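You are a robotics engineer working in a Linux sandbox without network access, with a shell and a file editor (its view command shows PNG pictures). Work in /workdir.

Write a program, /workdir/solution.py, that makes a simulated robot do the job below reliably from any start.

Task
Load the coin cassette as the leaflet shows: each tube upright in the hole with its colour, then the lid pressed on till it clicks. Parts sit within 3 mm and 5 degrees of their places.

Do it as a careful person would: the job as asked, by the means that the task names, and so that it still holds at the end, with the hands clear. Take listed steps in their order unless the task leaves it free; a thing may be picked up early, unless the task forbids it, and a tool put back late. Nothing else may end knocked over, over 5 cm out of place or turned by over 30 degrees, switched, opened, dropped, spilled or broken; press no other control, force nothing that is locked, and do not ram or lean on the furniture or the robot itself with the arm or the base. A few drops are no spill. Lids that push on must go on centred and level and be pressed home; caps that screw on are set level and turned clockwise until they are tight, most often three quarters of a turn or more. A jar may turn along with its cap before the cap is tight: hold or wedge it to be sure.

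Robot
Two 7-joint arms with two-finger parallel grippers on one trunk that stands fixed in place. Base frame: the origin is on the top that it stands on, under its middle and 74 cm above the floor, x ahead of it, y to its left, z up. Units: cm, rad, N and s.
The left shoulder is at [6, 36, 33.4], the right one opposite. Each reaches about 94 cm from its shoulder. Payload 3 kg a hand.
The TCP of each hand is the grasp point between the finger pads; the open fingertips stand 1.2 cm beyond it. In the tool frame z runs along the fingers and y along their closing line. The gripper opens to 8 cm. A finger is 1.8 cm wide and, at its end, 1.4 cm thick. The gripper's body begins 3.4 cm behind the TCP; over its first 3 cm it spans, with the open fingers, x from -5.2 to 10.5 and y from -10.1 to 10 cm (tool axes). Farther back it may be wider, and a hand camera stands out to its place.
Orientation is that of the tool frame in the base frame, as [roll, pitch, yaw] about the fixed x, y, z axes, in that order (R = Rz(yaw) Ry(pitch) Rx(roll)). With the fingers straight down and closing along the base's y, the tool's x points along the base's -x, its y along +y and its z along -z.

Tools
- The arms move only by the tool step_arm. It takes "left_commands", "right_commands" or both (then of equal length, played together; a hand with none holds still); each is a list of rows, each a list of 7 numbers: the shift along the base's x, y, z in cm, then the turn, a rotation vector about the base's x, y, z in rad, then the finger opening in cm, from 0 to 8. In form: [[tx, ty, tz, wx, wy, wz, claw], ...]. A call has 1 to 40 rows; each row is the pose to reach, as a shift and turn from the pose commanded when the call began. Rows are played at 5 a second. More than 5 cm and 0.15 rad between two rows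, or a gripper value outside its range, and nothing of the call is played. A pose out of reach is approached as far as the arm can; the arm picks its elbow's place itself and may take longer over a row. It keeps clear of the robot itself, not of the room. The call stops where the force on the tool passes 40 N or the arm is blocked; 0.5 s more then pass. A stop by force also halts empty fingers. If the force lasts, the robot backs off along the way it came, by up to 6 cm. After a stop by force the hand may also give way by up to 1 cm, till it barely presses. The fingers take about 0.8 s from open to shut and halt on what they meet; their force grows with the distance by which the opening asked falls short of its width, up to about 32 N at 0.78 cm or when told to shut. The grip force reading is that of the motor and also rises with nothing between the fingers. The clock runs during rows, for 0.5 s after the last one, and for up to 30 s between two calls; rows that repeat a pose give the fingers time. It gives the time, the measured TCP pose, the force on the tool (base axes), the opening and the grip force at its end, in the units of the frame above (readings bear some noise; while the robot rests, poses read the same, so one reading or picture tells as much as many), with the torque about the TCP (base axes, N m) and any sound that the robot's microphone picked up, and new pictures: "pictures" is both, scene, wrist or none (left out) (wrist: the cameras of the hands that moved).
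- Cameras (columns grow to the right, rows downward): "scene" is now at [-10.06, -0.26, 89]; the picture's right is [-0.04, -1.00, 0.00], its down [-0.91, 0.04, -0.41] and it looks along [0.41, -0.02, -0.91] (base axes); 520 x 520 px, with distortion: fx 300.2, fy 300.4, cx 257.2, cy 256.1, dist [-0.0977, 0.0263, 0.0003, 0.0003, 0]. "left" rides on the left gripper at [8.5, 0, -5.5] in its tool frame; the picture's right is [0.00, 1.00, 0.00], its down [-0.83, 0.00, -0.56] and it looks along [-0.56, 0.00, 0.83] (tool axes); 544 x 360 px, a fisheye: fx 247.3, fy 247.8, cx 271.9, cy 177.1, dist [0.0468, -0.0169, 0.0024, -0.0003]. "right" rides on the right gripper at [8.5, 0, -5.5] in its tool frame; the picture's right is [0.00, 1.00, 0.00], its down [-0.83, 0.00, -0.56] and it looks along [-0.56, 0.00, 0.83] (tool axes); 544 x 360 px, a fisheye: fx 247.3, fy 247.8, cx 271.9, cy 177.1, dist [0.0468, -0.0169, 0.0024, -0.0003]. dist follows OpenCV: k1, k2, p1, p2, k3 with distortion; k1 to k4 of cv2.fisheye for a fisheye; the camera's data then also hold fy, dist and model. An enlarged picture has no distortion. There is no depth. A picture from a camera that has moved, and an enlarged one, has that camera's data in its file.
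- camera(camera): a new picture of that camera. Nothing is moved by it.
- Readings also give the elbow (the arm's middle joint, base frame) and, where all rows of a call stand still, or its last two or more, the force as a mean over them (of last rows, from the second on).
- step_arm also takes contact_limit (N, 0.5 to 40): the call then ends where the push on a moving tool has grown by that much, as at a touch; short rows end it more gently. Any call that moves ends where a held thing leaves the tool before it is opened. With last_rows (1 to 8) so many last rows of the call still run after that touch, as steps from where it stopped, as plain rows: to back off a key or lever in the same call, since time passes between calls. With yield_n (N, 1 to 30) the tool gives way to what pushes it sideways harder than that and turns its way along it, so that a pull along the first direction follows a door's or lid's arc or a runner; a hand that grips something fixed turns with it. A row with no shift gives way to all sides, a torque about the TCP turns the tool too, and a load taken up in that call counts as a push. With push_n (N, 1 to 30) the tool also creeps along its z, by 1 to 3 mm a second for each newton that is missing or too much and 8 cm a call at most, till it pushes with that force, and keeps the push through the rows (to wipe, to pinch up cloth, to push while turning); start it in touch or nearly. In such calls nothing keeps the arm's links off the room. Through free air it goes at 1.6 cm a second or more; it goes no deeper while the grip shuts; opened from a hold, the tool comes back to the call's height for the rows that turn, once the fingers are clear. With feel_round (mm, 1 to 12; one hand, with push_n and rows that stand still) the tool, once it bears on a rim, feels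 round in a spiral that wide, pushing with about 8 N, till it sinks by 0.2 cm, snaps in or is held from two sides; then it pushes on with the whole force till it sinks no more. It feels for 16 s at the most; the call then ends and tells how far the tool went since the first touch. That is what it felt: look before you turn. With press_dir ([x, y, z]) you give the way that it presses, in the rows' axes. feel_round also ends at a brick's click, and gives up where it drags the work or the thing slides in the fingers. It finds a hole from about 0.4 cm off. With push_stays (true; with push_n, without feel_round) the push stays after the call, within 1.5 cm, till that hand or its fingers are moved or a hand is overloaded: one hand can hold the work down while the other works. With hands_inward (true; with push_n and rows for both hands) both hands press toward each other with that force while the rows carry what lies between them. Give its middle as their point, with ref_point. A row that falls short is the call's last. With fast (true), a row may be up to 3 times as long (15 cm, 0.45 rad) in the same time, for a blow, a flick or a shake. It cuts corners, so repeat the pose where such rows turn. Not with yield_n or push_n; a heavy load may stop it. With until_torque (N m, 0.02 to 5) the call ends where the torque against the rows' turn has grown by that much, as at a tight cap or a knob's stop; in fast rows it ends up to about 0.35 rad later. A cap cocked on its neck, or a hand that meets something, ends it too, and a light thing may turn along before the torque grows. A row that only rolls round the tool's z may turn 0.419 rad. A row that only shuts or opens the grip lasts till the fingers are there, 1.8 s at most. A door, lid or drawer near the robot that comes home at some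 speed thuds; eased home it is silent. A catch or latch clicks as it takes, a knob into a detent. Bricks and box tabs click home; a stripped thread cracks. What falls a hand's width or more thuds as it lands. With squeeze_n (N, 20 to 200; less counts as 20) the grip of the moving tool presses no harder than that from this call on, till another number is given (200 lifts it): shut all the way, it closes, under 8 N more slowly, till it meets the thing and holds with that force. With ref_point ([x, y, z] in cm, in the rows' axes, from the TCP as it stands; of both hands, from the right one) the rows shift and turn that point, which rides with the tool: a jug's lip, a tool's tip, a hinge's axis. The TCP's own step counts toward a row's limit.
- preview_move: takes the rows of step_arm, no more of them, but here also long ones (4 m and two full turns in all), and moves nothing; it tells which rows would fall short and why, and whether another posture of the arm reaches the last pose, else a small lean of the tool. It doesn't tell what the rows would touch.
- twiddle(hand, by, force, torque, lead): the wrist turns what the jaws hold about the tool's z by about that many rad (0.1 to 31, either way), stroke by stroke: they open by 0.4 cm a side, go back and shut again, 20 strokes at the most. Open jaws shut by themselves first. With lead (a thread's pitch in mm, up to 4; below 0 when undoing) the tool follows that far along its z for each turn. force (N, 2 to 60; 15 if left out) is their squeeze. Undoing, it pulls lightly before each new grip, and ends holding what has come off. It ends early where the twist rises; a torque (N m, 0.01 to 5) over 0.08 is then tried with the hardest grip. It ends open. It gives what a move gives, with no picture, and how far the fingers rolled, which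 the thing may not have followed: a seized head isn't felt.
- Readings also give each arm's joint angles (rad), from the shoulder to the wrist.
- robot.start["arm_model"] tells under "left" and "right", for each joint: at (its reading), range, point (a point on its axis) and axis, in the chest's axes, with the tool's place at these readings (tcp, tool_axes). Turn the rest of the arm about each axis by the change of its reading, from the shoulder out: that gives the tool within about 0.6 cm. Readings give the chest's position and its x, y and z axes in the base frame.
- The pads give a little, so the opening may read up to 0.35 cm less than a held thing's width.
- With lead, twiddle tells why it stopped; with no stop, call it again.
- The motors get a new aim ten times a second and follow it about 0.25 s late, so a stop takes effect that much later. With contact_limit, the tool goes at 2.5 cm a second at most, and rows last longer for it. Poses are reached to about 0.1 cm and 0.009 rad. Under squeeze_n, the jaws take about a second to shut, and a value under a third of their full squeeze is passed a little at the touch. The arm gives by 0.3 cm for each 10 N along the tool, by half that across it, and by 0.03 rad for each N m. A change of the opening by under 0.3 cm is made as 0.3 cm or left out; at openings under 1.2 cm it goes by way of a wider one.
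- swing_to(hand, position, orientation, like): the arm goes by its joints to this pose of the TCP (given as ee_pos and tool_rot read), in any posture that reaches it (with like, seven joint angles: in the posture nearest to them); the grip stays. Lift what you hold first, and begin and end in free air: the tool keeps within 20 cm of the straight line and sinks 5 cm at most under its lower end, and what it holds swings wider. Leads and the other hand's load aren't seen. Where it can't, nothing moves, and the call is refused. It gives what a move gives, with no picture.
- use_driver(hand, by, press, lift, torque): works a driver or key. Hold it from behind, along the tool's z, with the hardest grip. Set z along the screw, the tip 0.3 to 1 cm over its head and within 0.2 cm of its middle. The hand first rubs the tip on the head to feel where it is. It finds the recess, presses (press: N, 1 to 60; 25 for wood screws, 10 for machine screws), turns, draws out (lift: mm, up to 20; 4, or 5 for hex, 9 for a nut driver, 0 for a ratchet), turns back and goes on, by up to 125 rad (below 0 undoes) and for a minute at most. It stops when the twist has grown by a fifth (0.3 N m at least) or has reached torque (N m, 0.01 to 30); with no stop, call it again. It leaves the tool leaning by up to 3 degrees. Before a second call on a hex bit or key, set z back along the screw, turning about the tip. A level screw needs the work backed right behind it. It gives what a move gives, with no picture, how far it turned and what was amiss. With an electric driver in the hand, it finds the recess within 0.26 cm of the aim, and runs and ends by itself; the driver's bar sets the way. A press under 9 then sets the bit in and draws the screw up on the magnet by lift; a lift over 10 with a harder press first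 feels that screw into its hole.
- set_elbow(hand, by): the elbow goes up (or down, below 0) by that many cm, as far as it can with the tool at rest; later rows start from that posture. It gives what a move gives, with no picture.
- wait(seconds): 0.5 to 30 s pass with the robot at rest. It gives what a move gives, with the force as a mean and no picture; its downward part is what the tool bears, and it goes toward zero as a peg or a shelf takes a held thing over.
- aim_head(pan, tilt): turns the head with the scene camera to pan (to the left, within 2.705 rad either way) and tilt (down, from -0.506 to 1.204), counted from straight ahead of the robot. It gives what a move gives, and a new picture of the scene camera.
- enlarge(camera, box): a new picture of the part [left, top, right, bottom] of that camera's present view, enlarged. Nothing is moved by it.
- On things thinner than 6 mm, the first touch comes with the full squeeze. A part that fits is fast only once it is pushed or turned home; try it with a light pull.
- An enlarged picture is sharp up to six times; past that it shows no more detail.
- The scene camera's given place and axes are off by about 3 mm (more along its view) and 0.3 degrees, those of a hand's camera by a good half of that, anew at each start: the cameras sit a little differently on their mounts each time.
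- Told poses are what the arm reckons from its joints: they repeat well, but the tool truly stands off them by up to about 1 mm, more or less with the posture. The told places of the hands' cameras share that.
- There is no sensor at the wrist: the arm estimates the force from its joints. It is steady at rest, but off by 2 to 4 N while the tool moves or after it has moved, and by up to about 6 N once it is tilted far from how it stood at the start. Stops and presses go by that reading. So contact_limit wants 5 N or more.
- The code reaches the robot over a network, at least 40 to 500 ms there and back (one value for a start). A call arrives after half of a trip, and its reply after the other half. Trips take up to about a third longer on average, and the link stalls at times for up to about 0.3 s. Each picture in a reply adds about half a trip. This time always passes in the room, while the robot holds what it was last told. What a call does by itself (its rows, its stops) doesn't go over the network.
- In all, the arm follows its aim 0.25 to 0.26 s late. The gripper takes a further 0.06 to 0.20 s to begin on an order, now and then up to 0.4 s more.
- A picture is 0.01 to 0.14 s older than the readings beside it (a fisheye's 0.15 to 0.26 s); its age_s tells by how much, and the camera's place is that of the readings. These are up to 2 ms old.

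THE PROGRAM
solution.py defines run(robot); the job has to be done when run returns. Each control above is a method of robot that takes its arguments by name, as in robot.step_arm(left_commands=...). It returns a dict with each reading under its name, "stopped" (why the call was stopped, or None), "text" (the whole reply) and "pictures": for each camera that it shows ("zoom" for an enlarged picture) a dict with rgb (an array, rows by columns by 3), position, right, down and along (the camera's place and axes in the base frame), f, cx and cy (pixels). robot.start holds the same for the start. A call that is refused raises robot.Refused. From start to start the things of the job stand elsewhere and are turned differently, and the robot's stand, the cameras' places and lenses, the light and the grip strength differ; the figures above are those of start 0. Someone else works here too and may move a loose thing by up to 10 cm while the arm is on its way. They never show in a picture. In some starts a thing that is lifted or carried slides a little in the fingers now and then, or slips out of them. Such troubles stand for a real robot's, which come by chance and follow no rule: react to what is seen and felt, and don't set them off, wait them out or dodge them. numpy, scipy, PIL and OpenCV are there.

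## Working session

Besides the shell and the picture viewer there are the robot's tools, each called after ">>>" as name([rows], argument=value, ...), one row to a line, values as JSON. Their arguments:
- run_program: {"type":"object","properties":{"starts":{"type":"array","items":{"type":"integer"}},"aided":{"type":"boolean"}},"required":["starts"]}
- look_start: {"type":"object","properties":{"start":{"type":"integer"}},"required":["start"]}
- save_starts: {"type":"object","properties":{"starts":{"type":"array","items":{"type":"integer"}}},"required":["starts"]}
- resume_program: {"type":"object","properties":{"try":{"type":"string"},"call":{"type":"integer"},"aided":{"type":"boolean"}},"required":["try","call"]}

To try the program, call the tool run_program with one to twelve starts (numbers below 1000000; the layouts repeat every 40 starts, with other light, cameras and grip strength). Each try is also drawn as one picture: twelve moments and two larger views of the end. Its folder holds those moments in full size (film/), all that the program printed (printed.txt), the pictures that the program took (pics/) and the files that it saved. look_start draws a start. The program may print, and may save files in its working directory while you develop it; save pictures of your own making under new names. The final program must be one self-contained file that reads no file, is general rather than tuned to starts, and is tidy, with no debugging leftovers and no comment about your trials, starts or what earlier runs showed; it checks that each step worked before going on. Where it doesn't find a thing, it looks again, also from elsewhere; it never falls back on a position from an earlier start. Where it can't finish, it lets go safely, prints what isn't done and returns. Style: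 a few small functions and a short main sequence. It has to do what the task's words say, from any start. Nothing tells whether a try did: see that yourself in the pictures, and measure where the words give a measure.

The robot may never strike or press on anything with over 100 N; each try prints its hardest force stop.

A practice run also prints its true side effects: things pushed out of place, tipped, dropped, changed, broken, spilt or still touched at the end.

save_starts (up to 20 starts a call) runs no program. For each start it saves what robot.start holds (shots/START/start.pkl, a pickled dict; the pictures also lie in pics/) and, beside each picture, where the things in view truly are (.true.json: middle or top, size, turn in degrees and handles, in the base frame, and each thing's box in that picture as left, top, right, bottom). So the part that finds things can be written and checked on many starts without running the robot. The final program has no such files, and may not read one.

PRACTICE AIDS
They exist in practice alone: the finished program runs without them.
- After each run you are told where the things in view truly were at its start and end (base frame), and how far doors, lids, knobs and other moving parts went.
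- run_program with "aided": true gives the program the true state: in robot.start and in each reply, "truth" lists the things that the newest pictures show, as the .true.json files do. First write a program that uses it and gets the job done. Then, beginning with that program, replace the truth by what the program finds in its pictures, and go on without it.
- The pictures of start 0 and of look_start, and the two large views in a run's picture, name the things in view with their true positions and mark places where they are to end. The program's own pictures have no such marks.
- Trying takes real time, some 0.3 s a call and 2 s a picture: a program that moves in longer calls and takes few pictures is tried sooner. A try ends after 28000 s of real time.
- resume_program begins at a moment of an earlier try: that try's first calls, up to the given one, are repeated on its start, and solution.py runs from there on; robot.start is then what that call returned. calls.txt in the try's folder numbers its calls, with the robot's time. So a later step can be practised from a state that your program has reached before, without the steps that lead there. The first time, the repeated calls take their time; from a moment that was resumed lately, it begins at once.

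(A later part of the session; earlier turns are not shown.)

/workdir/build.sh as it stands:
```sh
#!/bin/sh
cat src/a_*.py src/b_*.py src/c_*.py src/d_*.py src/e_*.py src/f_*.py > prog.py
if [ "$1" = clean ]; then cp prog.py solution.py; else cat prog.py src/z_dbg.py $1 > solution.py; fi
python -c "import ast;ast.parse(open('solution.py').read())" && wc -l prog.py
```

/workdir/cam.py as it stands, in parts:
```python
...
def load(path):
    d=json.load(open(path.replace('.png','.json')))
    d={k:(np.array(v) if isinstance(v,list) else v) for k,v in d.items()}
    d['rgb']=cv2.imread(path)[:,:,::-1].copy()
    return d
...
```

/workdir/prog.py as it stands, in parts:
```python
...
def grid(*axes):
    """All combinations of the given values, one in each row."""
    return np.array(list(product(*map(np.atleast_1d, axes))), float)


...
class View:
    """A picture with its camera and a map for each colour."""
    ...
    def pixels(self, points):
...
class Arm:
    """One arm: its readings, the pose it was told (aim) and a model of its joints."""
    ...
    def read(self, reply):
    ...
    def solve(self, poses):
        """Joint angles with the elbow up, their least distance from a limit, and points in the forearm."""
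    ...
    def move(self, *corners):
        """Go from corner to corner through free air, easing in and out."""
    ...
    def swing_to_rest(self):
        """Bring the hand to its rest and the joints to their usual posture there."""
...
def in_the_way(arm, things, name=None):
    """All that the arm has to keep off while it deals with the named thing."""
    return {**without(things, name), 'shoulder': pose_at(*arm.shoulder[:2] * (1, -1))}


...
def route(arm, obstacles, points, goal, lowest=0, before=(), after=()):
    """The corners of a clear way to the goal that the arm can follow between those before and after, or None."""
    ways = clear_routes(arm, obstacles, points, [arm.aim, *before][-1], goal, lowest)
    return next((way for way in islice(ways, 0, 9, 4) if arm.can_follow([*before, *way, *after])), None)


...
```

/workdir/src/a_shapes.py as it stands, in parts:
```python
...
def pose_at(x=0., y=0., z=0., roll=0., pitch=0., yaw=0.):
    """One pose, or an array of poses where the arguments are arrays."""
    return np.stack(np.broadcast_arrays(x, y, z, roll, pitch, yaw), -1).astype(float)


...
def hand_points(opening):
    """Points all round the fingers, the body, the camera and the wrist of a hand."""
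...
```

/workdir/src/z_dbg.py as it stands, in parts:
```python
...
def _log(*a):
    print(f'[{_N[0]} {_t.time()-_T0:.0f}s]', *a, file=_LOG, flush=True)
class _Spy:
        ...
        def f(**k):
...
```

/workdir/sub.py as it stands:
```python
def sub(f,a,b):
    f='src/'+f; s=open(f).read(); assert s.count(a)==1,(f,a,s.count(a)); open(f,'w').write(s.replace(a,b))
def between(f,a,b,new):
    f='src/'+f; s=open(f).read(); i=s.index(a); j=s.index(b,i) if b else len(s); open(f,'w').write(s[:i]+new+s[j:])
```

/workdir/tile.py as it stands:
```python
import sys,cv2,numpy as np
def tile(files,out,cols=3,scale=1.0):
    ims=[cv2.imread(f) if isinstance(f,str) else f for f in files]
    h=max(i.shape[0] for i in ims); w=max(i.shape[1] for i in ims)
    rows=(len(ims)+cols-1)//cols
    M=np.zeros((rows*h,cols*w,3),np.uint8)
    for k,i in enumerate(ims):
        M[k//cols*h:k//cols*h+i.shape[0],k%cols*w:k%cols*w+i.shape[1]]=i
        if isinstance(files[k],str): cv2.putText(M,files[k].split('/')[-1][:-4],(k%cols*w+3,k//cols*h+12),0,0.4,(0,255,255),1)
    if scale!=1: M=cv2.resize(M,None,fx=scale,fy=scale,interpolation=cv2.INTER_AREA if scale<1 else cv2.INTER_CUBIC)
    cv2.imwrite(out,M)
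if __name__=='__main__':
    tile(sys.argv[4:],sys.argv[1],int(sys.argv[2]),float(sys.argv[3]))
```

```bash
cd /workdir
cat > lg.sh <<'E'
#!/bin/sh
# short view of logs: repeated lines are folded
for d in "$@"; do echo "== $d"; grep -v -e '  carry' -e 'SURVEY' -e '  vote' $d/log.txt | grep -v "contact_limit': [0-9]*}.*  $" | grep -v "contact_limit': 6}" | sed -E 's/ hand would fall short: row [0-9, ]*\(row [0-9]*: the arm / /; s/; (another|no clear).*//; s/stopped in row [0-9]* \([a-z]* hand\)://; s/; the commanded.*//; s/ [0-9]+s\]/]/; s/ +/ /g' | awk '/ fit/{ n=split($0,a,"col "); split($0,b," q \\["); if (a[2]+0>0.4 && b[2]+0>0.55) next } /PLAN/{ sub(/there.*grip/,"grip") } / preview/{k=$3 $4 $5 $6 $7 $8; if (k==last){c++; next} last=k} !/ preview/{last=""} {if(c){print "   +" c " more"; c=0} print}' | cut -c1-${W:-150}; done
E
./lg.sh runs/017_start0 | head -30; ./lg.sh runs/017_start6 | head -40 | tail -32;  ./lg.sh runs/017_start10 | tail -8
```

```text
== runs/017_start0
[26] PLAN purple right grip [ 0. 0. -3.05 0. 0. 0. ] top 15 final
[65] PLAN yellow right grip [ 0. 0. -3.05 0. 0. 0. ] top 15 final
[94] preview right would meet the robot's body; short by 2.2 cm and 0.0 rad
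   +5 more
[120] PLAN green right grip [-2.66 0. -0.71 0. 1.31 0. ] top 18 [ 45. -39. 5.25 0. 0. 5.24]
[124] fit green [12.028, -24.959, 5.25, 0.0, 0.0, 4.451] -> [11.842, -25.526, 5.156, 0.0, 0.0, 4.451] q [0.64, 0.64] col 0.12
[128] preview right would meet the robot's body; short by 9.5 cm and 0.0 rad
   +2 more
[130] RETRY green: no way to carry it
[131] preview right would meet the robot's body; short by 14.5 cm and 0.0 rad
[133] RETRY the right hand did not get where it was sent
[136] preview right would meet the robot's body; short by 9.7 cm and 0.0 rad
   +2 more
[139] RETRY the right hand did not get where it was sent
[170] PLAN blue right grip [ 1.89 0. -2.09 0. -0.96 0. ] top 14 [ 42. -33. 5.25 0. 0. 4.71]
[195] RETRY green: no way to reach it
[201] RETRY green: no way to reach it
[207] RETRY green: no way to reach it
[213] RETRY green: no way to reach it
[219] RETRY green: no way to reach it
[225] RETRY green: no way to reach it
[231] RETRY green: no way to reach it
[237] RETRY green: no way to reach it
[243] RETRY green: no way to reach it
[249] RETRY green: no way to reach it
[255] RETRY green: no way to reach it
[261] RETRY green: no way to reach it
[267] RETRY green: no way to reach it
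[271] END
== runs/017_start6
[38] PLAN purple right grip [-2.49 -0. -1.16 0. 1.13 0. ] top 14 [ 36. -45. 5.25 0. 0. 2.09]
[41] fit purple [21.91, -35.658, 5.25, 0.0, 0.0, 3.142] -> [22.019, -35.584, 5.345, 0.0, 0.0, 3.142] q [0.43, 0.38] col 0.67
[73] PLAN purple right grip [ 0. 0. -3.05 0. 0. 0. ] top 22 final
[110] PLAN yellow right grip [ 0. 0. -3.05 0. 0. 0. ] top 15 final
[164] PLAN orange right grip [ 0. 0. -2.75 0. 0. 0. ] top 15 [51. 27. 5.25 0. 0. 5.24]
[211] PLAN lid left grip [ 0. 0. -0.7 0. 0. 0. ] top 8 [18. -3. 0.8 0. 0. 1.57]
[216] RETRY lid: something is in the way of the fingers
[228] RETRY green: no way to reach it
[234] RETRY green: no way to reach it
[240] RETRY green: no way to reach it
[246] RETRY green: no way to reach it
[252] RETRY green: no way to reach it
[258] RETRY green: no way to reach it
[264] RETRY green: no way to reach it
[270] RETRY green: no way to reach it
[276] RETRY green: no way to reach it
[282] RETRY green: no way to reach it
[288] RETRY green: no way to reach it
[294] RETRY green: no way to reach it
[300] RETRY green: no way to reach it
[304] END
[364] RETRY lid: no way to reach it
[370] RETRY lid: no way to reach it
[376] RETRY lid: no way to reach it
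[382] RETRY lid: no way to reach it
[388] RETRY lid: no way to reach it
[394] RETRY lid: no way to reach it
[400] RETRY lid: no way to reach it
[404] END
```

```bash
cd /workdir && for s in 6 7 5 8 0; do grep -m1 SURVEY runs/017_start$s/log.txt | sed 's/,0.0 p0//g; s/ p0 y0//g' | cut -c1-520; done; grep SURVEY runs/017_start6/log.txt | grep -o 'green [^;]*' | uniq -c | head -8; grep SURVEY runs/017_start7/log.txt | grep -o 'SURVEY .\|purple [^;]*' | paste - - | head -20; ./lg.sh runs/017_start7 | head -24
```

```text
[15 120s] SURVEY 4 frame 4.88 (45.0,1.0 y270); leaflet 3.27 (52.7,-10.3 y1); tape 1.20 (65.4,-57.8 y0); stand 1 2.69 (33.6,20.8 y268); stand 2 2.19 (45.4,-32.5 y276); purple 2.19 (21.9,-35.7,5.2); yellow 1.56 (16.3,1.6,5.2); green 1.12 (16.7,-45.2,5.2); orange 1.74 (33.7,16.5,6.0); blue 1.86 (45.0,-27.7,6.0); red 1.23 (41.5,-8.4,5.7 p14 y190); lid 3.42 (27.1,-6.2,0.8 p0 y290) [] wall 76.5
[15 108s] SURVEY 4 frame 3.05 (24.3,-16.9 y173); leaflet 3.46 (47.2,-14.2 y-1); tape 0.94 (66.8,-57.4 y0); stand 1 2.61 (35.6,17.6 y95); stand 2 1.75 (31.6,-39.8 y87); purple 1.84 (19.1,-31.7,5.2); yellow 2.17 (41.3,-4.7,5.2); green 1.57 (42.4,-37.5,5.2); orange 2.00 (35.7,12.4,6.0); blue 1.79 (31.9,-34.6,6.0); red 1.49 (35.3,17.0,6.0); lid 2.71 (24.3,12.3,0.8 p0 y102) [] wall 77.75
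[15 82s] SURVEY 4 frame 3.21 (25.0,-14.3 y68); leaflet 4.19 (38.2,-19.6 y3); tape 1.53 (50.4,-62.4 y0); stand 1 2.83 (11.4,11.8 y81); stand 2 1.71 (22.3,-38.8 y270); purple 0.48 (-4.0,-32.2,1.5 p90 y250); yellow 1.80 (28.0,17.5,5.2); green 1.78 (32.9,-33.1,5.2); orange 1.86 (11.0,11.5,6.0); blue 2.19 (22.3,-34.1,6.0); red 1.61 (11.4,12.2,6.0); lid 2.84 (10.1,-12.7,0.8 p0 y279) [] wall 65.27500000000055
[15 112s] SURVEY 4 frame 4.21 (34.8,-9.0 y256); leaflet 3.80 (47.6,-9.9 y-0); tape 1.45 (60.8,-58.3 y0); stand 1 3.16 (17.2,3.3 y231); stand 2 2.38 (40.3,-34.6 y80); purple 1.94 (20.7,-31.1,5.2); yellow 2.48 (39.4,14.7,5.2); green 1.30 (29.0,-49.3,5.2); orange 2.27 (14.1,-0.5,6.0); blue 1.91 (41.3,-30.3,6.0); red 1.64 (17.3,3.3,6.0); lid 2.07 (7.7,-16.0,0.8 p0 y353) [] wall 72.75
[15 101s] SURVEY 4 frame 4.47 (40.4,-0.5 y281); leaflet 3.30 (49.9,-3.4 y0); tape 1.17 (65.7,-47.4 y0); stand 1 2.53 (24.5,-28.1 y89); stand 2 2.02 (43.0,28.7 y87); purple 1.56 (46.8,-29.3,5.2); yellow 2.51 (22.3,12.6,5.2); green 1.66 (12.0,-25.0,5.2); orange 1.96 (42.7,23.7,6.0); blue 1.90 (24.6,-23.7,6.0); red 1.31 (43.0,28.2,6.0); lid 3.34 (19.3,-5.7,0.8 p0 y57) [] wall 77.75
      1 green 1.12 (16.7,-45.2,5.2 p0 y0)
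      1 green 1.10 (16.7,-45.2,5.2 p0 y0)
      1 green 1.19 (16.7,-45.1,5.2 p0 y0)
      1 green 1.06 (42.7,1.9,2.7 p34 y216)
      1 green 1.03 (42.6,1.9,2.8 p33 y215)
      1 green 1.06 (42.7,1.8,2.6 p34 y215)
      1 green 1.04 (42.6,1.8,2.8 p34 y215)
      1 green 1.03 (42.7,1.8,2.4 p34 y213)
SURVEY 4	purple 1.84 (19.1,-31.7,5.2 p0 y0)
SURVEY 4	purple 1.05 (31.3,-15.3,5.8 p31 y167)
SURVEY 4	purple 0.99 (30.9,-14.5,5.1 p40 y162)
SURVEY 4	purple 0.99 (30.9,-14.5,5.1 p39 y163)
SURVEY 4	purple 0.96 (30.8,-14.5,5.2 p40 y162)
SURVEY 4	purple 0.99 (31.4,-14.9,5.6 p30 y163)
SURVEY 4	purple 1.05 (31.3,-15.3,5.7 p32 y167)
SURVEY 4	purple 1.06 (31.3,-15.4,5.9 p31 y167)
SURVEY 4	purple 1.02 (31.7,-14.8,5.2 p31 y161)
SURVEY 4	purple 1.02 (31.3,-15.2,5.6 p32 y166)
SURVEY 4	purple 0.97 (30.8,-14.4,5.2 p39 y162)
SURVEY 4	purple 1.01 (31.7,-14.9,5.3 p31 y162)
SURVEY 4	purple 1.01 (31.0,-14.5,5.0 p39 y162)
SURVEY 4	purple 1.01 (30.9,-14.5,5.0 p40 y162)
SURVEY 4	purple 1.06 (31.3,-15.3,5.8 p31 y167)
== runs/017_start7
[18] preview right would meet the robot's body; short by 2.5 cm and 0.0 rad
   +5 more
[44] PLAN purple right grip [-2.04 0. -1.84 0. 0.84 0. ] top 15 [21. -6. 5.25 0. 0. 3.14]
[72] PLAN purple left grip [ 0. 0. -3.05 0. -0. 0. ] top 23 final
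[75] fit purple [31.305, -15.315, 5.792, 0.0, -0.546, -0.235] -> [31.482, -16.87, 5.84, 0.0, -0.546, -0.099] q [0.39, 0.37] col 0.34
[78] RETRY purple: the fingers did not get it
[96] PLAN purple left grip [ 0. -0. -3.05 0. 0. 0. ] top 23 final
[99] fit purple [30.861, -14.472, 5.085, 0.0, -0.693, -0.318] -> [30.777, -16.565, 5.032, 0.0, -0.693, -0.151] q [0.46, 0.36] col 0.30
[99] RETRY purple: it was moved
[117] PLAN purple left grip [-0. 0. -3.05 0. -0. 0. ] top 23 final
[120] fit purple [30.896, -14.522, 5.129, 0.0, -0.689, -0.295] -> [31.06, -16.609, 5.115, 0.0, -0.689, -0.145] q [0.45, 0.36] col 0.43
[120] RETRY purple: it was moved
[138] PLAN purple left grip [-0. -0. -3.05 0. 0. 0. ] top 23 final
[141] RETRY purple: not where it was expected
[141] fit purple [30.817, -14.456, 5.19, 0.0, -0.691, -0.317] -> [30.739, -14.787, 5.085, 0.0, -0.691, -0.269] q [0.29, 0.35] col 0.12
[159] PLAN purple left grip [ 0. 0. -3.05 0. 0. 0. ] top 23 final
[162] fit purple [31.433, -14.87, 5.59, 0.0, -0.532, -0.3] -> [31.5, -14.977, 5.444, 0.0, -0.532, -0.268] q [0.27, 0.35] col 0.08
[165] RETRY purple: the fingers did not get it
[179] PLAN purple left grip [-0. 0. -3.05 0. -0. 0. ] top 23 final
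[182] fit purple [31.31, -15.339, 5.739, 0.0, -0.551, -0.223] -> [31.461, -16.828, 5.792, 0.0, -0.551, -0.099] q [0.41, 0.39] col 0.34
[185] RETRY purple: the fingers did not get it
[200] PLAN purple left grip [-0. -0. -3.05 0. 0. 0. ] top 23 final
[203] fit purple [31.282, -15.36, 5.906, 0.0, -0.548, -0.219] -> [31.451, -16.802, 5.905, 0.0, -0.548, -0.111] q [0.38, 0.38] col 0.34
```

```bash
cd /workdir && export OMP_NUM_THREADS=1 && cat > sv.py <<'E'
import sys,pickle,glob
from tile import tile
exec(open('prog.py').read())
# sv.py run call x y radius [...] : crops of all views (survey at or before that call) round a place
def latest(d,n,kind='views'):
    return max((f for f in glob.glob(f'runs/{d}/{kind}_*.pkl') if int(f.split('_')[-1][:-4])<=int(n)),key=lambda f:int(f.split('_')[-1][:-4]))
if __name__=='__main__':
  ims=[]; a=sys.argv[1:]
  while a:
    d,n,x,y,r=a[:5]; a=a[5:]; x,y,r=float(x),float(y),float(r); row=[]
    for p in pickle.load(open(latest(d,n),'rb')):
        v=View(p); u=v.pixels(grid((x-r,x+r),(y-r,y+r),(0,11))); c=(u.min(0)+u.max(0))/2; h=np.ptp(u,axis=0).max()/2
        M=np.array([[1,0,h-c[0]],[0,1,h-c[1]]])*100/h
        row.append(cv2.warpAffine((255*(p['rgb']/255.)**.7).astype(np.uint8)[:,:,::-1],M,(200,200),flags=cv2.INTER_CUBIC))
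    ims+=(row+[row[0]*0]*8)[:8]
  tile(ims,'v/a.png',8)
E
timeout 100 python sv.py 017_start6 300 17 -45 10 017_start7 20 19 -33 10 017_start7 340 21 -8 10 017_start0 260 15 -31 10 017_start8 200 43 -3 10
```

```text
(no output)
```

View /workdir/v/a.png

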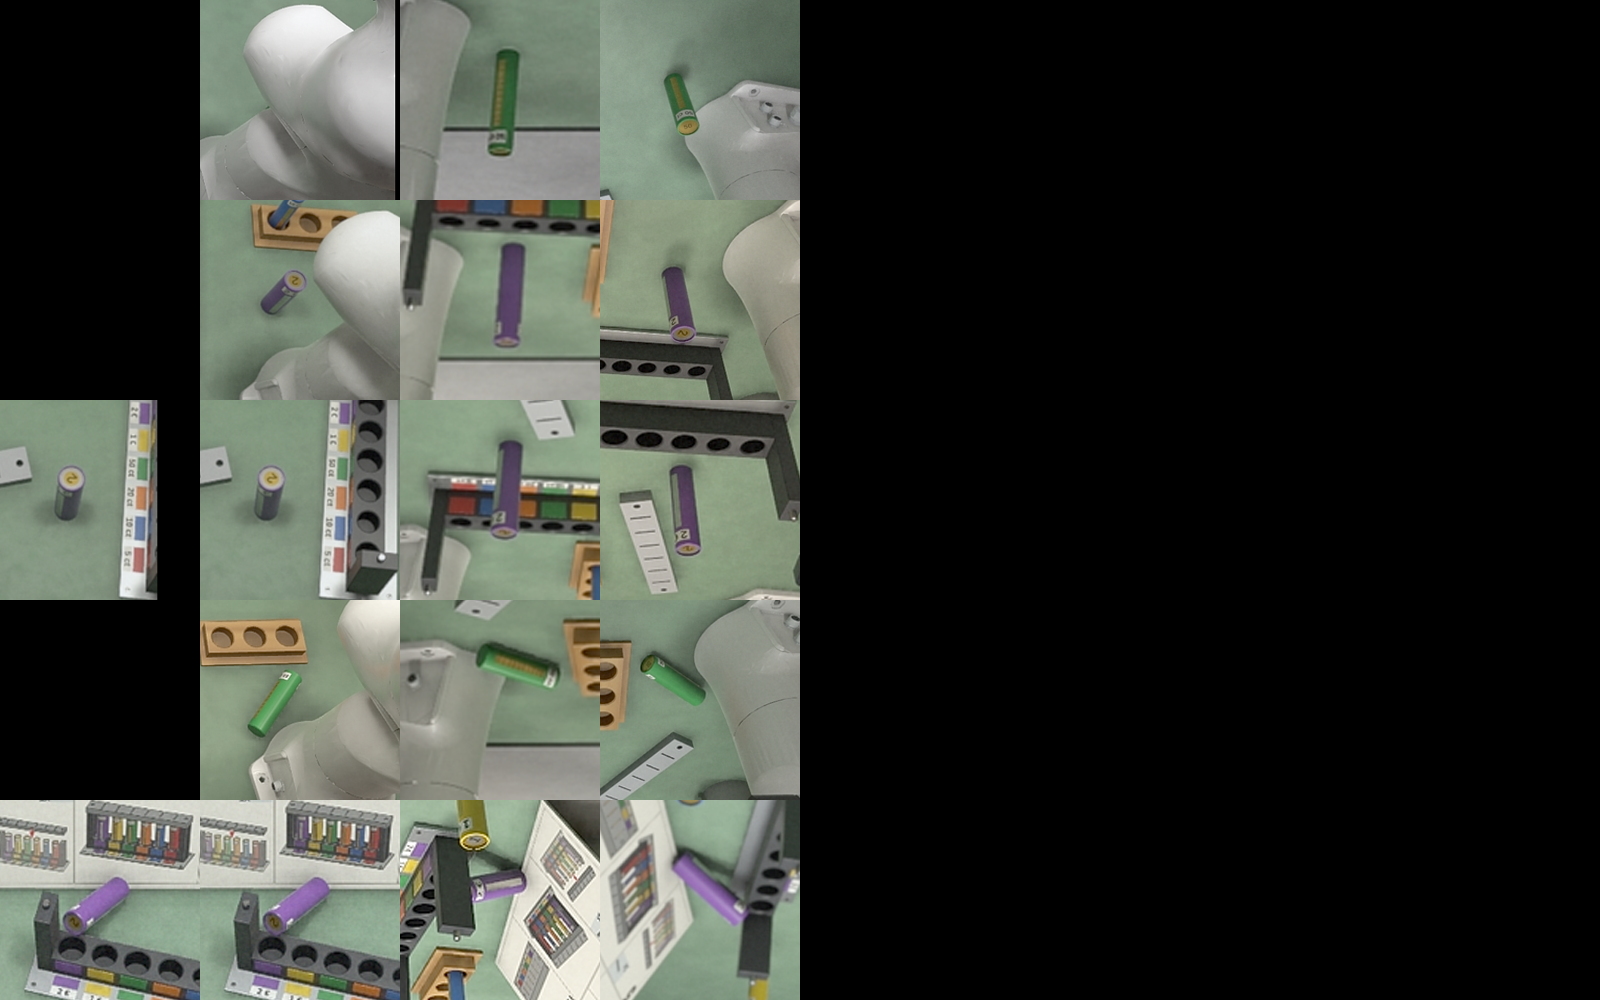

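```bash
cd /workdir && sed -n '/^\[120 /,/^\[140 /p' runs/017_start0/log.txt | grep -v vote | cut -c1-330 | head -16; echo; ./lg.sh runs/017_start5 | awk '!s[substr($0,index($0,"]"))]++' | head -50
```

```text
[120 396s] PLAN green right there [ 30.   -66.    42.     0.     0.15   4.71] [ 32.   -40.    42.     0.    -0.58   4.58] [ 12.03 -24.96  18.     0.    -1.31   4.45] [ 12.03 -24.96  14.     0.    -1.31   4.45] grip [-2.66  0.   -0.71  0.    1.31  0.  ] top 18 [ 45.   -39.     5.25   0.     0.     5.24]
[120 396s]   carry [ 12.03 -24.96  18.     0.    -1.31   4.45] [ 45.   -39.    18.     0.    -1.31   5.24] [ 45.   -39.    14.     0.    -1.31   5.24]
[124 406s]   fit green [12.028, -24.959, 5.25, 0.0, 0.0, 4.451] -> [11.842, -25.526, 5.156, 0.0, 0.0, 4.451] q [0.64, 0.64] col 0.12
[126 411s]   step right {'contact_limit': 8} [11.94, -25.35, 7.99] F [-1.0, -0.1, 0.5] w 5.2  
[128 414s]   preview right hand would fall short: row 1, 2, 3, 4 (row 1: the arm would meet the robot's body; short by 9.5 cm and 0.0 rad; another posture of the arm reaches the las
[129 415s]   preview right hand would fall short: row 1, 2, 3, 4 (row 1: the arm would meet the robot's body; short by 14.5 cm and 0.0 rad; another posture of the arm reaches the la
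[130 416s]   preview right hand would fall short: row 1 (row 1: the arm would meet the robot's body; short by 9.5 cm and 0.0 rad; another posture of the arm reaches the last pose)
[130 416s] RETRY green: no way to carry it
[131 420s]   preview right hand would fall short: row 1, 2, 3, 4 (row 1: the arm would meet the robot's body; short by 14.5 cm and 0.0 rad; another posture of the arm reaches the la
[133 425s] RETRY the right hand did not get where it was sent
[134 428s]   step right {'contact_limit': 8} [11.94, -25.37, 7.99] F [-0.4, 0.2, -1.3] w 2.74 stopped in row 9 (right hand): the force on the tool changed by as much as was asked; the  
[136 431s]   preview right hand would fall short: row 1, 2, 3, 4 (row 1: the arm would meet the robot's body; short by 9.7 cm and 0.0 rad; another posture of the arm reaches the las
[137 432s]   preview right hand would fall short: row 1, 2 (row 1: the arm would meet the robot's body; short by 23.7 cm and 0.0 rad; another posture of the arm reaches the last pos
[138 433s]   preview right hand would fall short: row 1, 2, 3, 4 (row 1: the arm would meet the robot's body; short by 23.7 cm and 0.0 rad; another posture of the arm reaches the la
[139 434s] RETRY the right hand did not get where it was sent
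[145 527s] SURVEY 4 frame 4.27 (40.6,-0.5,0.0 p0 y282); leaflet 3.39 (49.7,-3.5,0.0 p0 y-1); tape 1.15 (65.9,-47.5,0.0 p0 y0); stand 1 2.68 (25.2,-28.6,0.0 p0 y92); stand 2 2.02 (43.1,28.6,0.0 p0 y87); purple inf (39.1,8.9,6.5 p0 y282); yellow inf (39.8,5.2,6.5 p0 y282); green 1.74 (15.5,-30.7,1.4 p90 y317); orange 1.86 (42.7,23

== runs/017_start5
[27] preview left would meet the robot's body; short by 8.2 cm and 0.07 rad
   +17 more
[56] preview right would meet the robot's body; short by 15.9 cm and 0.436 rad
   +1 more
[86] PLAN purple right grip [-2.04 0. -1.84 0. 0.84 0. ] top 32 [45. 15. 5.25 0. 0. 6.28]
[90] fit purple [0.963, -16.016, 5.25, 0.0, 0.0, 6.283] -> [1.115, -15.968, 5.014, 0.0, 0.0, 6.283] q [0.37, 0.76] col -0.52
[122] PLAN purple left grip [ 0. 0. -3.05 0. 0. 0. ] top 18 final
[129] preview left would meet the other arm; short by 2.4 cm and 0.017 rad
   +2 more
[131] RETRY purple: no way to carry it
[201] preview left would meet the other arm; short by 2.4 cm and 0.052 rad
[208] RETRY purple: something is in its way
[242] preview left would meet the other arm; short by 3.7 cm and 0.0 rad
[312] preview left would meet the other arm; short by 17.2 cm and 0.0 rad
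[328] preview left would meet the robot's body; short by 15.5 cm and 0.052 rad
[333] PLAN lid left grip [ 4.09 0. 0.17 0. -0.26 0. ] top 18 [39. 18. 0.8 0. 0. 0. ]
[345] RETRY lid: something is in its way
[396] PLAN yellow right grip [ 2. 0. -0.16 0. -1.57 0. ] top 8 [39. 33. 1.34 0. -1.57 6.81]
[441] PLAN yellow right grip [-2.57 0. -1.05 0. 1.31 0. ] top 14 [39. 39. 5.25 0. 0. 2.09]
[476] PLAN yellow left grip [ 0. 0. -3.05 0. 0. 0. ] top 18 final
[514] PLAN green left grip [ 0. 0. -3.05 0. 0. 0. ] top 15 final
[563] PLAN orange left grip [-1.77 0. -2.11 0. 0.7 0. ] top 23 [39. 33. 5.25 0. 0. 2.09]
[567] fit orange [11.118, 11.523, 5.95, 0.0, 0.0, 1.571] -> [11.302, 12.43, 6.114, 0.0, 0.0, 1.571] q [0.37, 0.55] col 0.19
[569] RETRY orange: something is in the way of the fingers
[606] fit orange [11.146, 11.574, 5.95, 0.0, 0.0, 1.833] -> [11.085, 12.365, 6.009, 0.0, 0.0, 1.833] q [0.51, 0.51] col 0.48
[641] PLAN orange left grip [ 1.77 0. -2.11 0. -0.7 0. ] top 23 [39. 33. 5.25 0. 0. -0.52]
[645] fit orange [11.173, 11.591, 5.95, 0.0, 0.0, -1.309] -> [11.641, 11.366, 6.017, 0.0, 0.0, -1.309] q [0.44, 0.51] col 0.17
[683] fit orange [11.222, 11.532, 5.95, 0.0, 0.0, -1.309] -> [11.626, 11.716, 5.957, 0.0, 0.0, -1.309] q [0.31, 0.49] col 0.08
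[685] step left {'contact_limit': 8} [11.6, 11.7, 9.52] F [0.5, 1.2, -1.1] w 4.96 the force on the tool passed its limit at 40 N (the reading 
[717] PLAN orange left grip [ 1.77 -0. -2.11 0. -0.7 0. ] top 23 [39. 33. 5.25 0. 0. -0.52]
[721] fit orange [11.255, 11.46, 5.95, 0.0, 0.0, -1.571] -> [11.45, 11.513, 5.995, 0.0, 0.0, -1.571] q [0.37, 0.42] col 0.55
[755] PLAN orange left grip [-1.77 0. -2.11 0. 0.7 0. ] top 23 [39. 39. 5.25 0. 0. 2.09]
[759] fit orange [11.204, 11.454, 5.95, 0.0, 0.0, 1.833] -> [11.489, 12.152, 5.949, 0.0, 0.0, 1.833] q [0.52, 0.0] col 0.46
[798] fit orange [11.119, 11.716, 5.95, 0.0, 0.0, -1.571] -> [11.76, 11.962, 5.897, 0.0, 0.0, -1.571] q [0.39, 0.55] col 0.64
[833] PLAN orange left grip [-1.77 -0. -2.11 0. 0.7 0. ] top 23 [39. 33. 5.25 0. 0. 1.57]
[837] fit orange [11.259, 11.525, 5.95, 0.0, 0.0, 1.571] -> [11.329, 11.537, 5.861, 0.0, 0.0, 1.571] q [0.37, 0.41] col 0.00
[876] fit orange [11.125, 11.598, 5.95, 0.0, 0.0, -1.309] -> [11.604, 11.503, 5.991, 0.0, 0.0, -1.309] q [0.44, 0.5] col 0.15
[914] fit orange [11.151, 11.525, 5.95, 0.0, 0.0, 1.571] -> [11.279, 11.658, 5.901, 0.0, 0.0, 1.571] q [0.4, 0.43] col 0.08
[953] fit orange [11.16, 11.53, 5.95, 0.0, 0.0, 1.833] -> [11.416, 11.519, 5.84, 0.0, 0.0, 1.833] q [0.47, 0.52] col 0.05
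[988] PLAN orange left grip [-1.77 0. -2.11 0. 0.7 0. ] top 23 [39. 33. 5.25 0. 0. 1.57]
[992] fit orange [10.994, 11.711, 5.95, 0.0, 0.0, 1.571] -> [11.233, 12.46, 6.09, 0.0, 0.0, 1.571] q [0.48, 0.51] col 0.29
[994] step left {'contact_limit': 8} [11.24, 12.42, 10.95] F [0.8, 1.2, -0.7] w 4.96 the force on the tool changed by as much as was asked; the c 
[1031] fit orange [11.121, 11.672, 5.95, 0.0, 0.0, 1.833] -> [11.077, 12.403, 6.143, 0.0, 0.0, 1.833] q [0.51, 0.51] col 0.41
[1070] fit orange [11.268, 11.533, 5.95, 0.0, 0.0, -1.571] -> [11.526, 10.983, 6.056, 0.0, 0.0, -1.571] q [0.44, 0.4] col 0.63
[1108] fit orange [11.087, 11.58, 5.95, 0.0, 0.0, 1.571] -> [11.258, 12.478, 5.956, 0.0, 0.0, 1.571] q [0.4, 0.54] col 0.21
[1121] END
```

```bash
cd /workdir && sed -n '/^\[122 /,/^\[215 /p' runs/017_start5/log.txt | grep -v -e vote -e '  fit' | sed -E 's/ +/ /g; s/\. / /g; s/(SURVEY .).*(purple[^;]*; yellow[^;]*).*/\1 \2/; s/stopped in row//; s/hand would fall short//' | cut -c1-260 | head -30; sed -n '/^\[333 /,/^\[350 /p' runs/017_start5/log.txt | grep -v -e vote | sed -E 's/ +/ /g; s/\. / /g' | cut -c1-260 | head; grep -i wall runs/017_start5/printed.txt runs/017_start5/calls.txt | head -3; ls runs/017_start5 | grep -v pkl
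```

```text
[122 558s] PLAN purple left there [30 66 42 0 0.15 1.57] [44.66 15.25 18 0 0 1.83] [44.66 15.25 14 0 0 1.83] grip [ 0 0 -3.05 0 0 0 ] top 18 final
[122 558s] carry [44.66 15.25 18 0 0 1.83] [22 8 18 0 0 1.51] [ 27.55 -25.6 18 0 0 1.19] [ 27.55 -25.6 15 0 0 1.19]
[127 570s] step left {'contact_limit': 8} [44.83, 14.64, 8.34] F [0.4, 0.3, 0.9] w 5.3 
[129 573s] preview left : row 3, 4, 5 (row 3: the arm would meet the other arm; short by 2.4 cm and 0.017 rad; another posture of the arm reaches the last pos
[130 574s] preview left : row 4, 5 (row 4: the arm would meet the other arm; short by 7.0 cm and 0.0 rad; another posture of the arm reaches the last pose)
[131 576s] preview left : row 4, 5 (row 4: the arm would meet the other arm; short by 6.4 cm and 0.0 rad; another posture of the arm reaches the last pose)
[131 576s] RETRY purple: no way to carry it
[135 584s] step left {'contact_limit': 8} [44.94, 14.98, 14.36] F [0.3, 0.8, -2.9] w 2.94 
[137 590s] step left {'contact_limit': 6} [44.98, 14.98, 8.32] F [0.3, 0.3, -2.9] w 2.94  18 (left hand): the force on the tool changed by as much as was asked; the 
[148 677s] SURVEY 4 purple 2.39 (44.6,15.4,5.2 p0 y0); yellow 1.84 (28.0,17.6,5.2 p0 y0)
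[158 701s] PLAN purple left there [30 66 42 0 0.15 1.57] [44.59 15.42 18 0 0 1.83] [44.59 15.42 14 0 0 1.83] grip [ 0 0 -3.05 0 0 0 ] top 18 final
[158 701s] carry [44.59 15.42 18 0 0 1.83] [22 8 18 0 0 1.51] [ 27.52 -25.61 18 0 0 1.19] [ 27.52 -25.61 15 0 0 1.19]
[163 711s] step left {'contact_limit': 8} [44.82, 15.06, 8.3] F [0.3, 0.9, 0.6] w 5.3 
[165 716s] preview left : row 3, 4, 5 (row 3: the arm would meet the other arm; short by 2.4 cm and 0.017 rad; another posture of the arm reaches the last pos
[166 718s] preview left : row 4, 5 (row 4: the arm would meet the other arm; short by 6.9 cm and 0.0 rad; another posture of the arm reaches the last pose)
[167 720s] preview left : row 4, 5 (row 4: the arm would meet the other arm; short by 6.4 cm and 0.0 rad; another posture of the arm reaches the last pose)
[167 720s] RETRY purple: no way to carry it
[171 729s] step left {'contact_limit': 8} [41.98, 15.06, 14.38] F [0.6, 0.9, -3.0] w 2.91 
[173 737s] step left {'contact_limit': 6} [41.99, 15.02, 8.34] F [1.5, 1.3, -3.3] w 2.91  17 (left hand): the force on the tool changed by as much as was asked; the 
[184 795s] SURVEY 4 purple 2.75 (41.7,15.6,5.2 p0 y0); yellow 1.84 (28.0,17.5,5.2 p0 y0)
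[194 818s] PLAN purple left there [30 66 42 0 0.15 1.57] [41.7 15.58 18 0 0 2.62] [41.7 15.58 14 0 0 2.62] grip [ 0 0 -3.05 0 0 0 ] top 18 final
[194 818s] carry [41.7 15.58 18 0 0 2.62] [22 8 18 0 0 1.9] [ 27.54 -25.61 18 0 0 1.19] [ 27.54 -25.61 15 0 0 1.19]
[199 831s] step left {'contact_limit': 8} [42.18, 14.98, 8.29] F [0.4, -0.2, 0.4] w 5.3 
[201 835s] preview left : row 3, 4, 5 (row 3: the arm would meet the other arm; short by 2.4 cm and 0.052 rad; another posture of the arm reaches the last pos
[202 838s] preview left : row 4, 5 (row 4: the arm would meet the other arm; short by 7.0 cm and 0.0 rad; another posture of the arm reaches the last pose)
[207 856s] step left {'contact_limit': 8} [27.56, -25.61, 23.24] F [1.5, -0.6, -2.6] w 2.91 
[208 858s] step left {'contact_limit': 8} [27.58, -25.63, 21.7] F [0.5, 0.9, -3.7] w 2.9 
[208 858s] RETRY purple: something is in its way
[212 871s] step left {'contact_limit': 8} [41.95, 15.02, 14.36] F [0.5, 1.3, -3.1] w 2.9 
[214 876s] step left {'contact_limit': 6} [41.94, 15.06, 8.26] F [0.9, 0.0, -3.2] w 2.9  18 (left hand): the force on the tool changed by as much as was asked; the 
[333 1370s] PLAN lid left there [38.46 63.55 39.93 0.72 0.08 1.32] [44 40 39.93 0.36 0.17 -0.05] [ 9.45 -8.48 18 0 0.26 -1.43] [ 9.45 -8.48 14 0 0.26 -1.43] grip [ 4.09 0 0.17 0 -0.26 0 ] top 18 [39 18 0.8 0 0 0 ]
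[333 1370s] carry [ 9.45 -8.48 18 0 0.26 -1.43] [22 8 18 0 0.26 -0.71] [35 18 15 0 0.26 0 ] [35 18 7.69 0 0.26 0 ]
[337 1381s] fit lid [10.031, -12.438, 0.8, 0.0, 0.0, -1.426] -> [10.386, -12.577, 0.483, 0.0, 0.0, -1.424] q [0.85, 0.85] col 0.53
[339 1387s] step left {'contact_limit': 8} [9.8, -8.62, 1.67] F [0.2, 0.3, 1.1] w 6.59 
[345 1403s] step left {'contact_limit': 8} [35.06, 18.03, 10.55] F [2.5, 0.3, -0.9] w 4.16 stopped in row 11 (left hand): the force on the tool changed by as much as was asked; the 
[345 1403s] RETRY lid: something is in its way
[348 1411s] step left {'contact_limit': 8} [35.54, 15.96, 7.68] F [0.8, 0.0, 2.2] w 4.16 
[350 1417s] step left {'contact_limit': 6} [35.54, 15.99, 1.74] F [0.8, 0.8, 0.9] w 4.16 
calls.txt
film
film.png
log.txt
pics
printed.txt
solution.py
```

View /workdir/runs/017_start5/film.png

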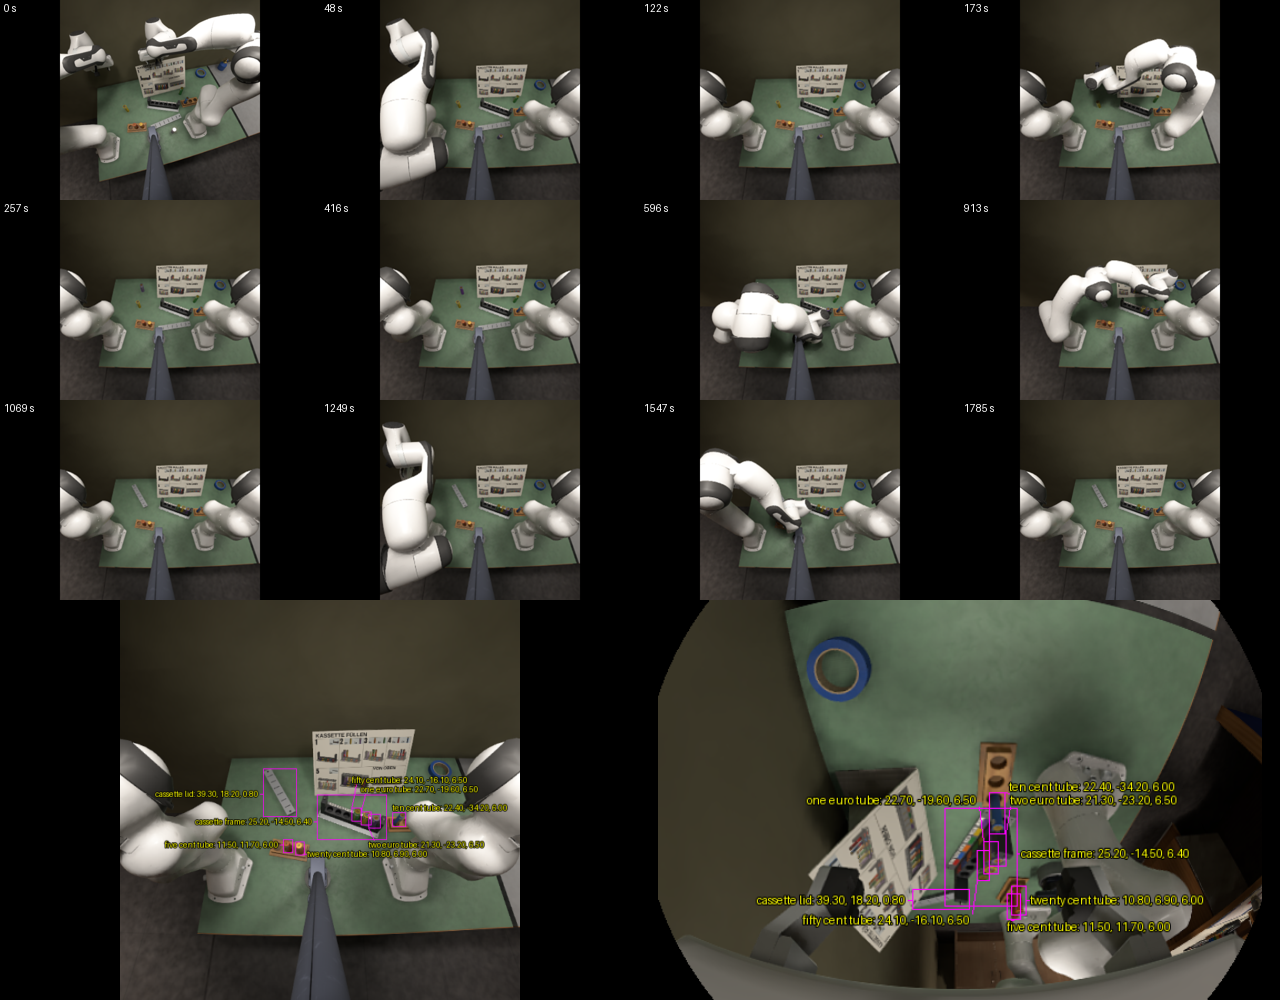

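```bash
cd /workdir && grep -n -i -e swing -e block -e stopped runs/017_start5/calls.txt | cut -c1-220 | head; head -3 runs/017_start5/calls.txt | cut -c1-200;  sed -n '/^\[24[0-9] /,/^\[333 /p' runs/017_start5/log.txt | grep -v -e vote | sed -E 's/ +/ /g; s/\. / /g; s/(SURVEY .).*(purple[^;]*; yellow[^;]*).*/\1 \2/; s/stopped in row//; s/hand would fall short//' | cut -c1-200 | head -24; grep -c swing runs/017_*/calls.txt
```

```text
6:6 12.7 s swing_to
11:11 24.6 s swing_to
108:108 199.0 s swing_to
295:295 530.5 s swing_to
358:358 634.3 s swing_to
462:462 797.5 s swing_to
500:500 873.7 s swing_to
537:537 946.2 s swing_to
576:576 1000.3 s swing_to
615:615 1052.0 s swing_to
1 1.3 s aim_head
2 1.7 s preview_move
3 3.6 s step_arm
[240 978s] step left {'contact_limit': 8} [41.83, 15.12, 8.3] F [0.9, -0.9, 1.5] w 5.3 
[242 981s] preview left : row 3, 4, 5 (row 3: the arm would meet the other arm; short by 3.7 cm and 0.0 rad; another posture of the arm reaches the last pose)
[243 984s] preview left : row 4, 5 (row 4: the arm would meet the other arm; short by 8.0 cm and 0.0 rad; another posture of the arm reaches the last pose)
[244 986s] preview left : row 4, 5 (row 4: the arm would meet the other arm; short by 8.5 cm and 0.0 rad; another posture of the arm reaches the last pose)
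[244 986s] RETRY purple: no way to carry it
[248 995s] step left {'contact_limit': 8} [45.0, 15.01, 14.35] F [1.3, 1.2, -3.3] w 2.9 
[250 1001s] step left {'contact_limit': 6} [45.02, 14.97, 8.3] F [0.6, 0.2, -1.4] w 2.9  18 (left hand): the force on the tool changed by as much as was asked; the 
[261 1087s] SURVEY 4 purple 2.55 (45.0,15.6,5.2 p0 y0); yellow 1.86 (28.0,17.5,5.2 p0 y0)
[271 1109s] PLAN purple left there [30 66 42 0 0.15 1.57] [44.99 15.58 18 0 0 1.05] [44.99 15.58 14 0 0 1.05] grip [ 0 0 -3.05 0 0 0 ] top 18 final
[271 1109s] carry [44.99 15.58 18 0 0 1.05] [22 8 18 0 0 1.12] [ 27.51 -25.59 18 0 0 1.19] [ 27.51 -25.59 15 0 0 1.19]
[274 1116s] fit purple [44.991, 15.585, 5.25, 0.0, 0.0, 1.047] -> [44.867, 15.0, 4.777, 0.0, 0.0, 1.047] q [0.74, 0.74] col 0.56
[276 1119s] step left {'contact_limit': 8} [44.89, 14.99, 8.32] F [1.4, -0.5, 0.2] w 5.3 
[282 1135s] step left {'contact_limit': 8} [27.49, -25.61, 14.97] F [0.2, -0.4, -3.0] w 2.9 
[283 1141s] fit frame [24.955, -14.305, 0.0, 0.0, 0.0, 1.186] -> [24.876, -14.724, -0.304, -0.002, -0.004, 1.185] q [0.7, 0.7] col 0.54
[284 1149s] fit purple [0.0, 0.0, -3.05, 0.0, 0.0, 0.0] -> [-0.096, 0.166, -3.456, -0.003, -0.021, 0.0] q [0.79, 0.79, 0.79, 0.59] col 0.71
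[288 1160s] step left {'contact_limit': 8} [21.15, -23.32, 9.73] F [1.1, 0.4, -3.1] w 2.9 
[299 1283s] SURVEY 4 purple inf (21.0,-23.1,6.5 p0 y68); yellow 1.29 (10.5,7.5,8.5 p16 y198)
[312 1336s] preview left : row 6, 7 (row 6: the arm would meet the other arm; short by 17.2 cm and 0.0 rad; another posture of the arm reaches the last pose)
[313 1337s] preview left : row 6, 7 (row 6: the arm would meet the other arm; short by 17.2 cm and 0.0 rad; another posture of the arm reaches the last pose)
[314 1338s] preview left : row 6, 7 (row 6: the arm would meet the other arm; short by 17.2 cm and 0.0 rad; another posture of the arm reaches the last pose)
[328 1363s] preview left : row 8 (row 8: the arm would meet the robot's body; short by 15.5 cm and 0.052 rad; another posture of the arm reaches the last pose)
[329 1366s] preview left : row 9 (row 9: the arm would meet the robot's body; short by 9.0 cm and 0.0 rad; another posture of the arm reaches the last pose)
[330 1367s] preview left : row 8 (row 8: the arm would meet the robot's body; short by 3.9 cm and 0.035 rad; another posture of the arm reaches the last pose)
[333 1370s] PLAN lid left there [38.46 63.55 39.93 0.72 0.08 1.32] [44 40 39.93 0.36 0.17 -0.05] [ 9.45 -8.48 18 0 0.26 -1.43] [ 9.45 -8.48 14 0 0.26 -1.43] grip [ 4.09 0 0.17 0 -0.26 0 ] top 18 [39 1
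runs/017_start0/calls.txt:4
runs/017_start1/calls.txt:7
runs/017_start10/calls.txt:9
runs/017_start12/calls.txt:9
runs/017_start15/calls.txt:7
runs/017_start16/calls.txt:9
runs/017_start3/calls.txt:9
runs/017_start5/calls.txt:18
runs/017_start6/calls.txt:4
runs/017_start7/calls.txt:13
runs/017_start8/calls.txt:4
runs/017_start9/calls.txt:9
```

```bash
cd /workdir && cat > src/x_drift.py <<'E'

def run(robot):
    arms = [Arm(robot, s) for s in ('left', 'right')]
    def show(a, tag):
        u = a.solve(a.aim[None])[0][0]
        r = robot.wait(seconds=.5)
        _log(tag, a.side[0], a.aim.round(1), 'q', a.angles, 'd', (a.angles - u).round(1), 'elbow', np.array(r[a.side + '_elbow']).round())
    _log(arms[0].model['range'].T, arms[1].model['range'].T)
    for a in arms:
        show(a, 'start')
        a.move(*route(a, in_the_way(a, {}), hand_points(8), a.rest, 41)); show(a, 'rest')
        a.swing_to_rest(); show(a, 'swung')
    L, R = arms
    P = lambda x, y, z, p, w: pose_at(x, y, z, 0, p, w)
    def trip(a, *ps):
        try:
            for p in ps: a.move(p); show(a, '  at')
            a.move(a.rest); show(a, 'rest')
        except Retry: show(a, 'FAIL')
        a.read(robot.set_elbow(hand=a.side, by=20)); show(a, 'elbow up')
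    trip(L, P(45, 15.6, 20, 0, 1.05), P(22, 8, 20, 0, 1.12), P(27.5, -25.6, 18, 0, 1.19), P(21.2, -23.3, 16, 0, 1.19), P(21.2, -23.3, 23, 0, 1.19))
    trip(L, P(45, 15.6, 20, 0, 1.83), P(35, 0, 20, 0, 3.1))
    trip(R, P(40, -15, 20, 0, 4.7), P(30, 10, 20, 0, 3.1))
    trip(R, P(30, 10, 23, 0, 5.5), P(18, -8, 23, 0, 4))
    trip(R, P(45, -39, 20, -1.3, 5.2), P(45, -39, 20, -1.3, 3.1))
E
./build.sh src/x_drift.py
```

```text
994 prog.py
```

>>> run_program(starts=[5])

```text
start 5: the program ran to its end; ended at 131 s after 58 calls; force stops 1, the hardest at 40 N; side effects: cassette leaflet is still touched; picture: runs/018_start5/film.png
truly, at the start (base frame, cm): cassette frame middle [25.2, -14.5, 6.4], turned 68.0 degrees; two euro tube middle [1.1, -16.0, 5.3], turned -53.0 degrees; one euro tube middle [28.1, 17.2, 5.3], turned 91.0 degrees; fifty cent tube middle [33.0, -33.3, 5.3], turned 180.0 degrees; twenty cent tube middle [10.8, 6.9, 6.0], turned -71.0 degrees; ten cent tube middle [22.4, -34.2, 6.0], turned -99.0 degrees; five cent tube middle [11.6, 11.7, 6.0], turned -82.0 degrees; cassette lid middle [10.3, -13.0, 0.8], turned -82.0 degrees; leaflet middle [47.5, -19.4, 13.3], turned -88.0 degrees
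truly, at the end (base frame, cm): cassette frame middle [25.2, -14.5, 6.4], turned 68.0 degrees; two euro tube middle [1.1, -16.0, 5.3], turned -53.0 degrees; one euro tube middle [28.1, 17.2, 5.3], turned 91.0 degrees; fifty cent tube middle [33.0, -33.3, 5.3], turned 180.0 degrees; twenty cent tube middle [10.8, 6.9, 6.0], turned -71.0 degrees; ten cent tube middle [22.4, -34.2, 6.0], turned -99.0 degrees; five cent tube middle [11.6, 11.7, 6.0], turned -82.0 degrees; cassette lid middle [10.3, -13.0, 0.8], turned -82.0 degrees; leaflet middle [52.2, -19.4, 14.4], turned -90.0 degrees; tube stand middle [22.4, -39.0, 1.4], turned -90.0 degrees; masking tape middle [50.8, -63.0, 1.3], turned -90.0 degrees
```

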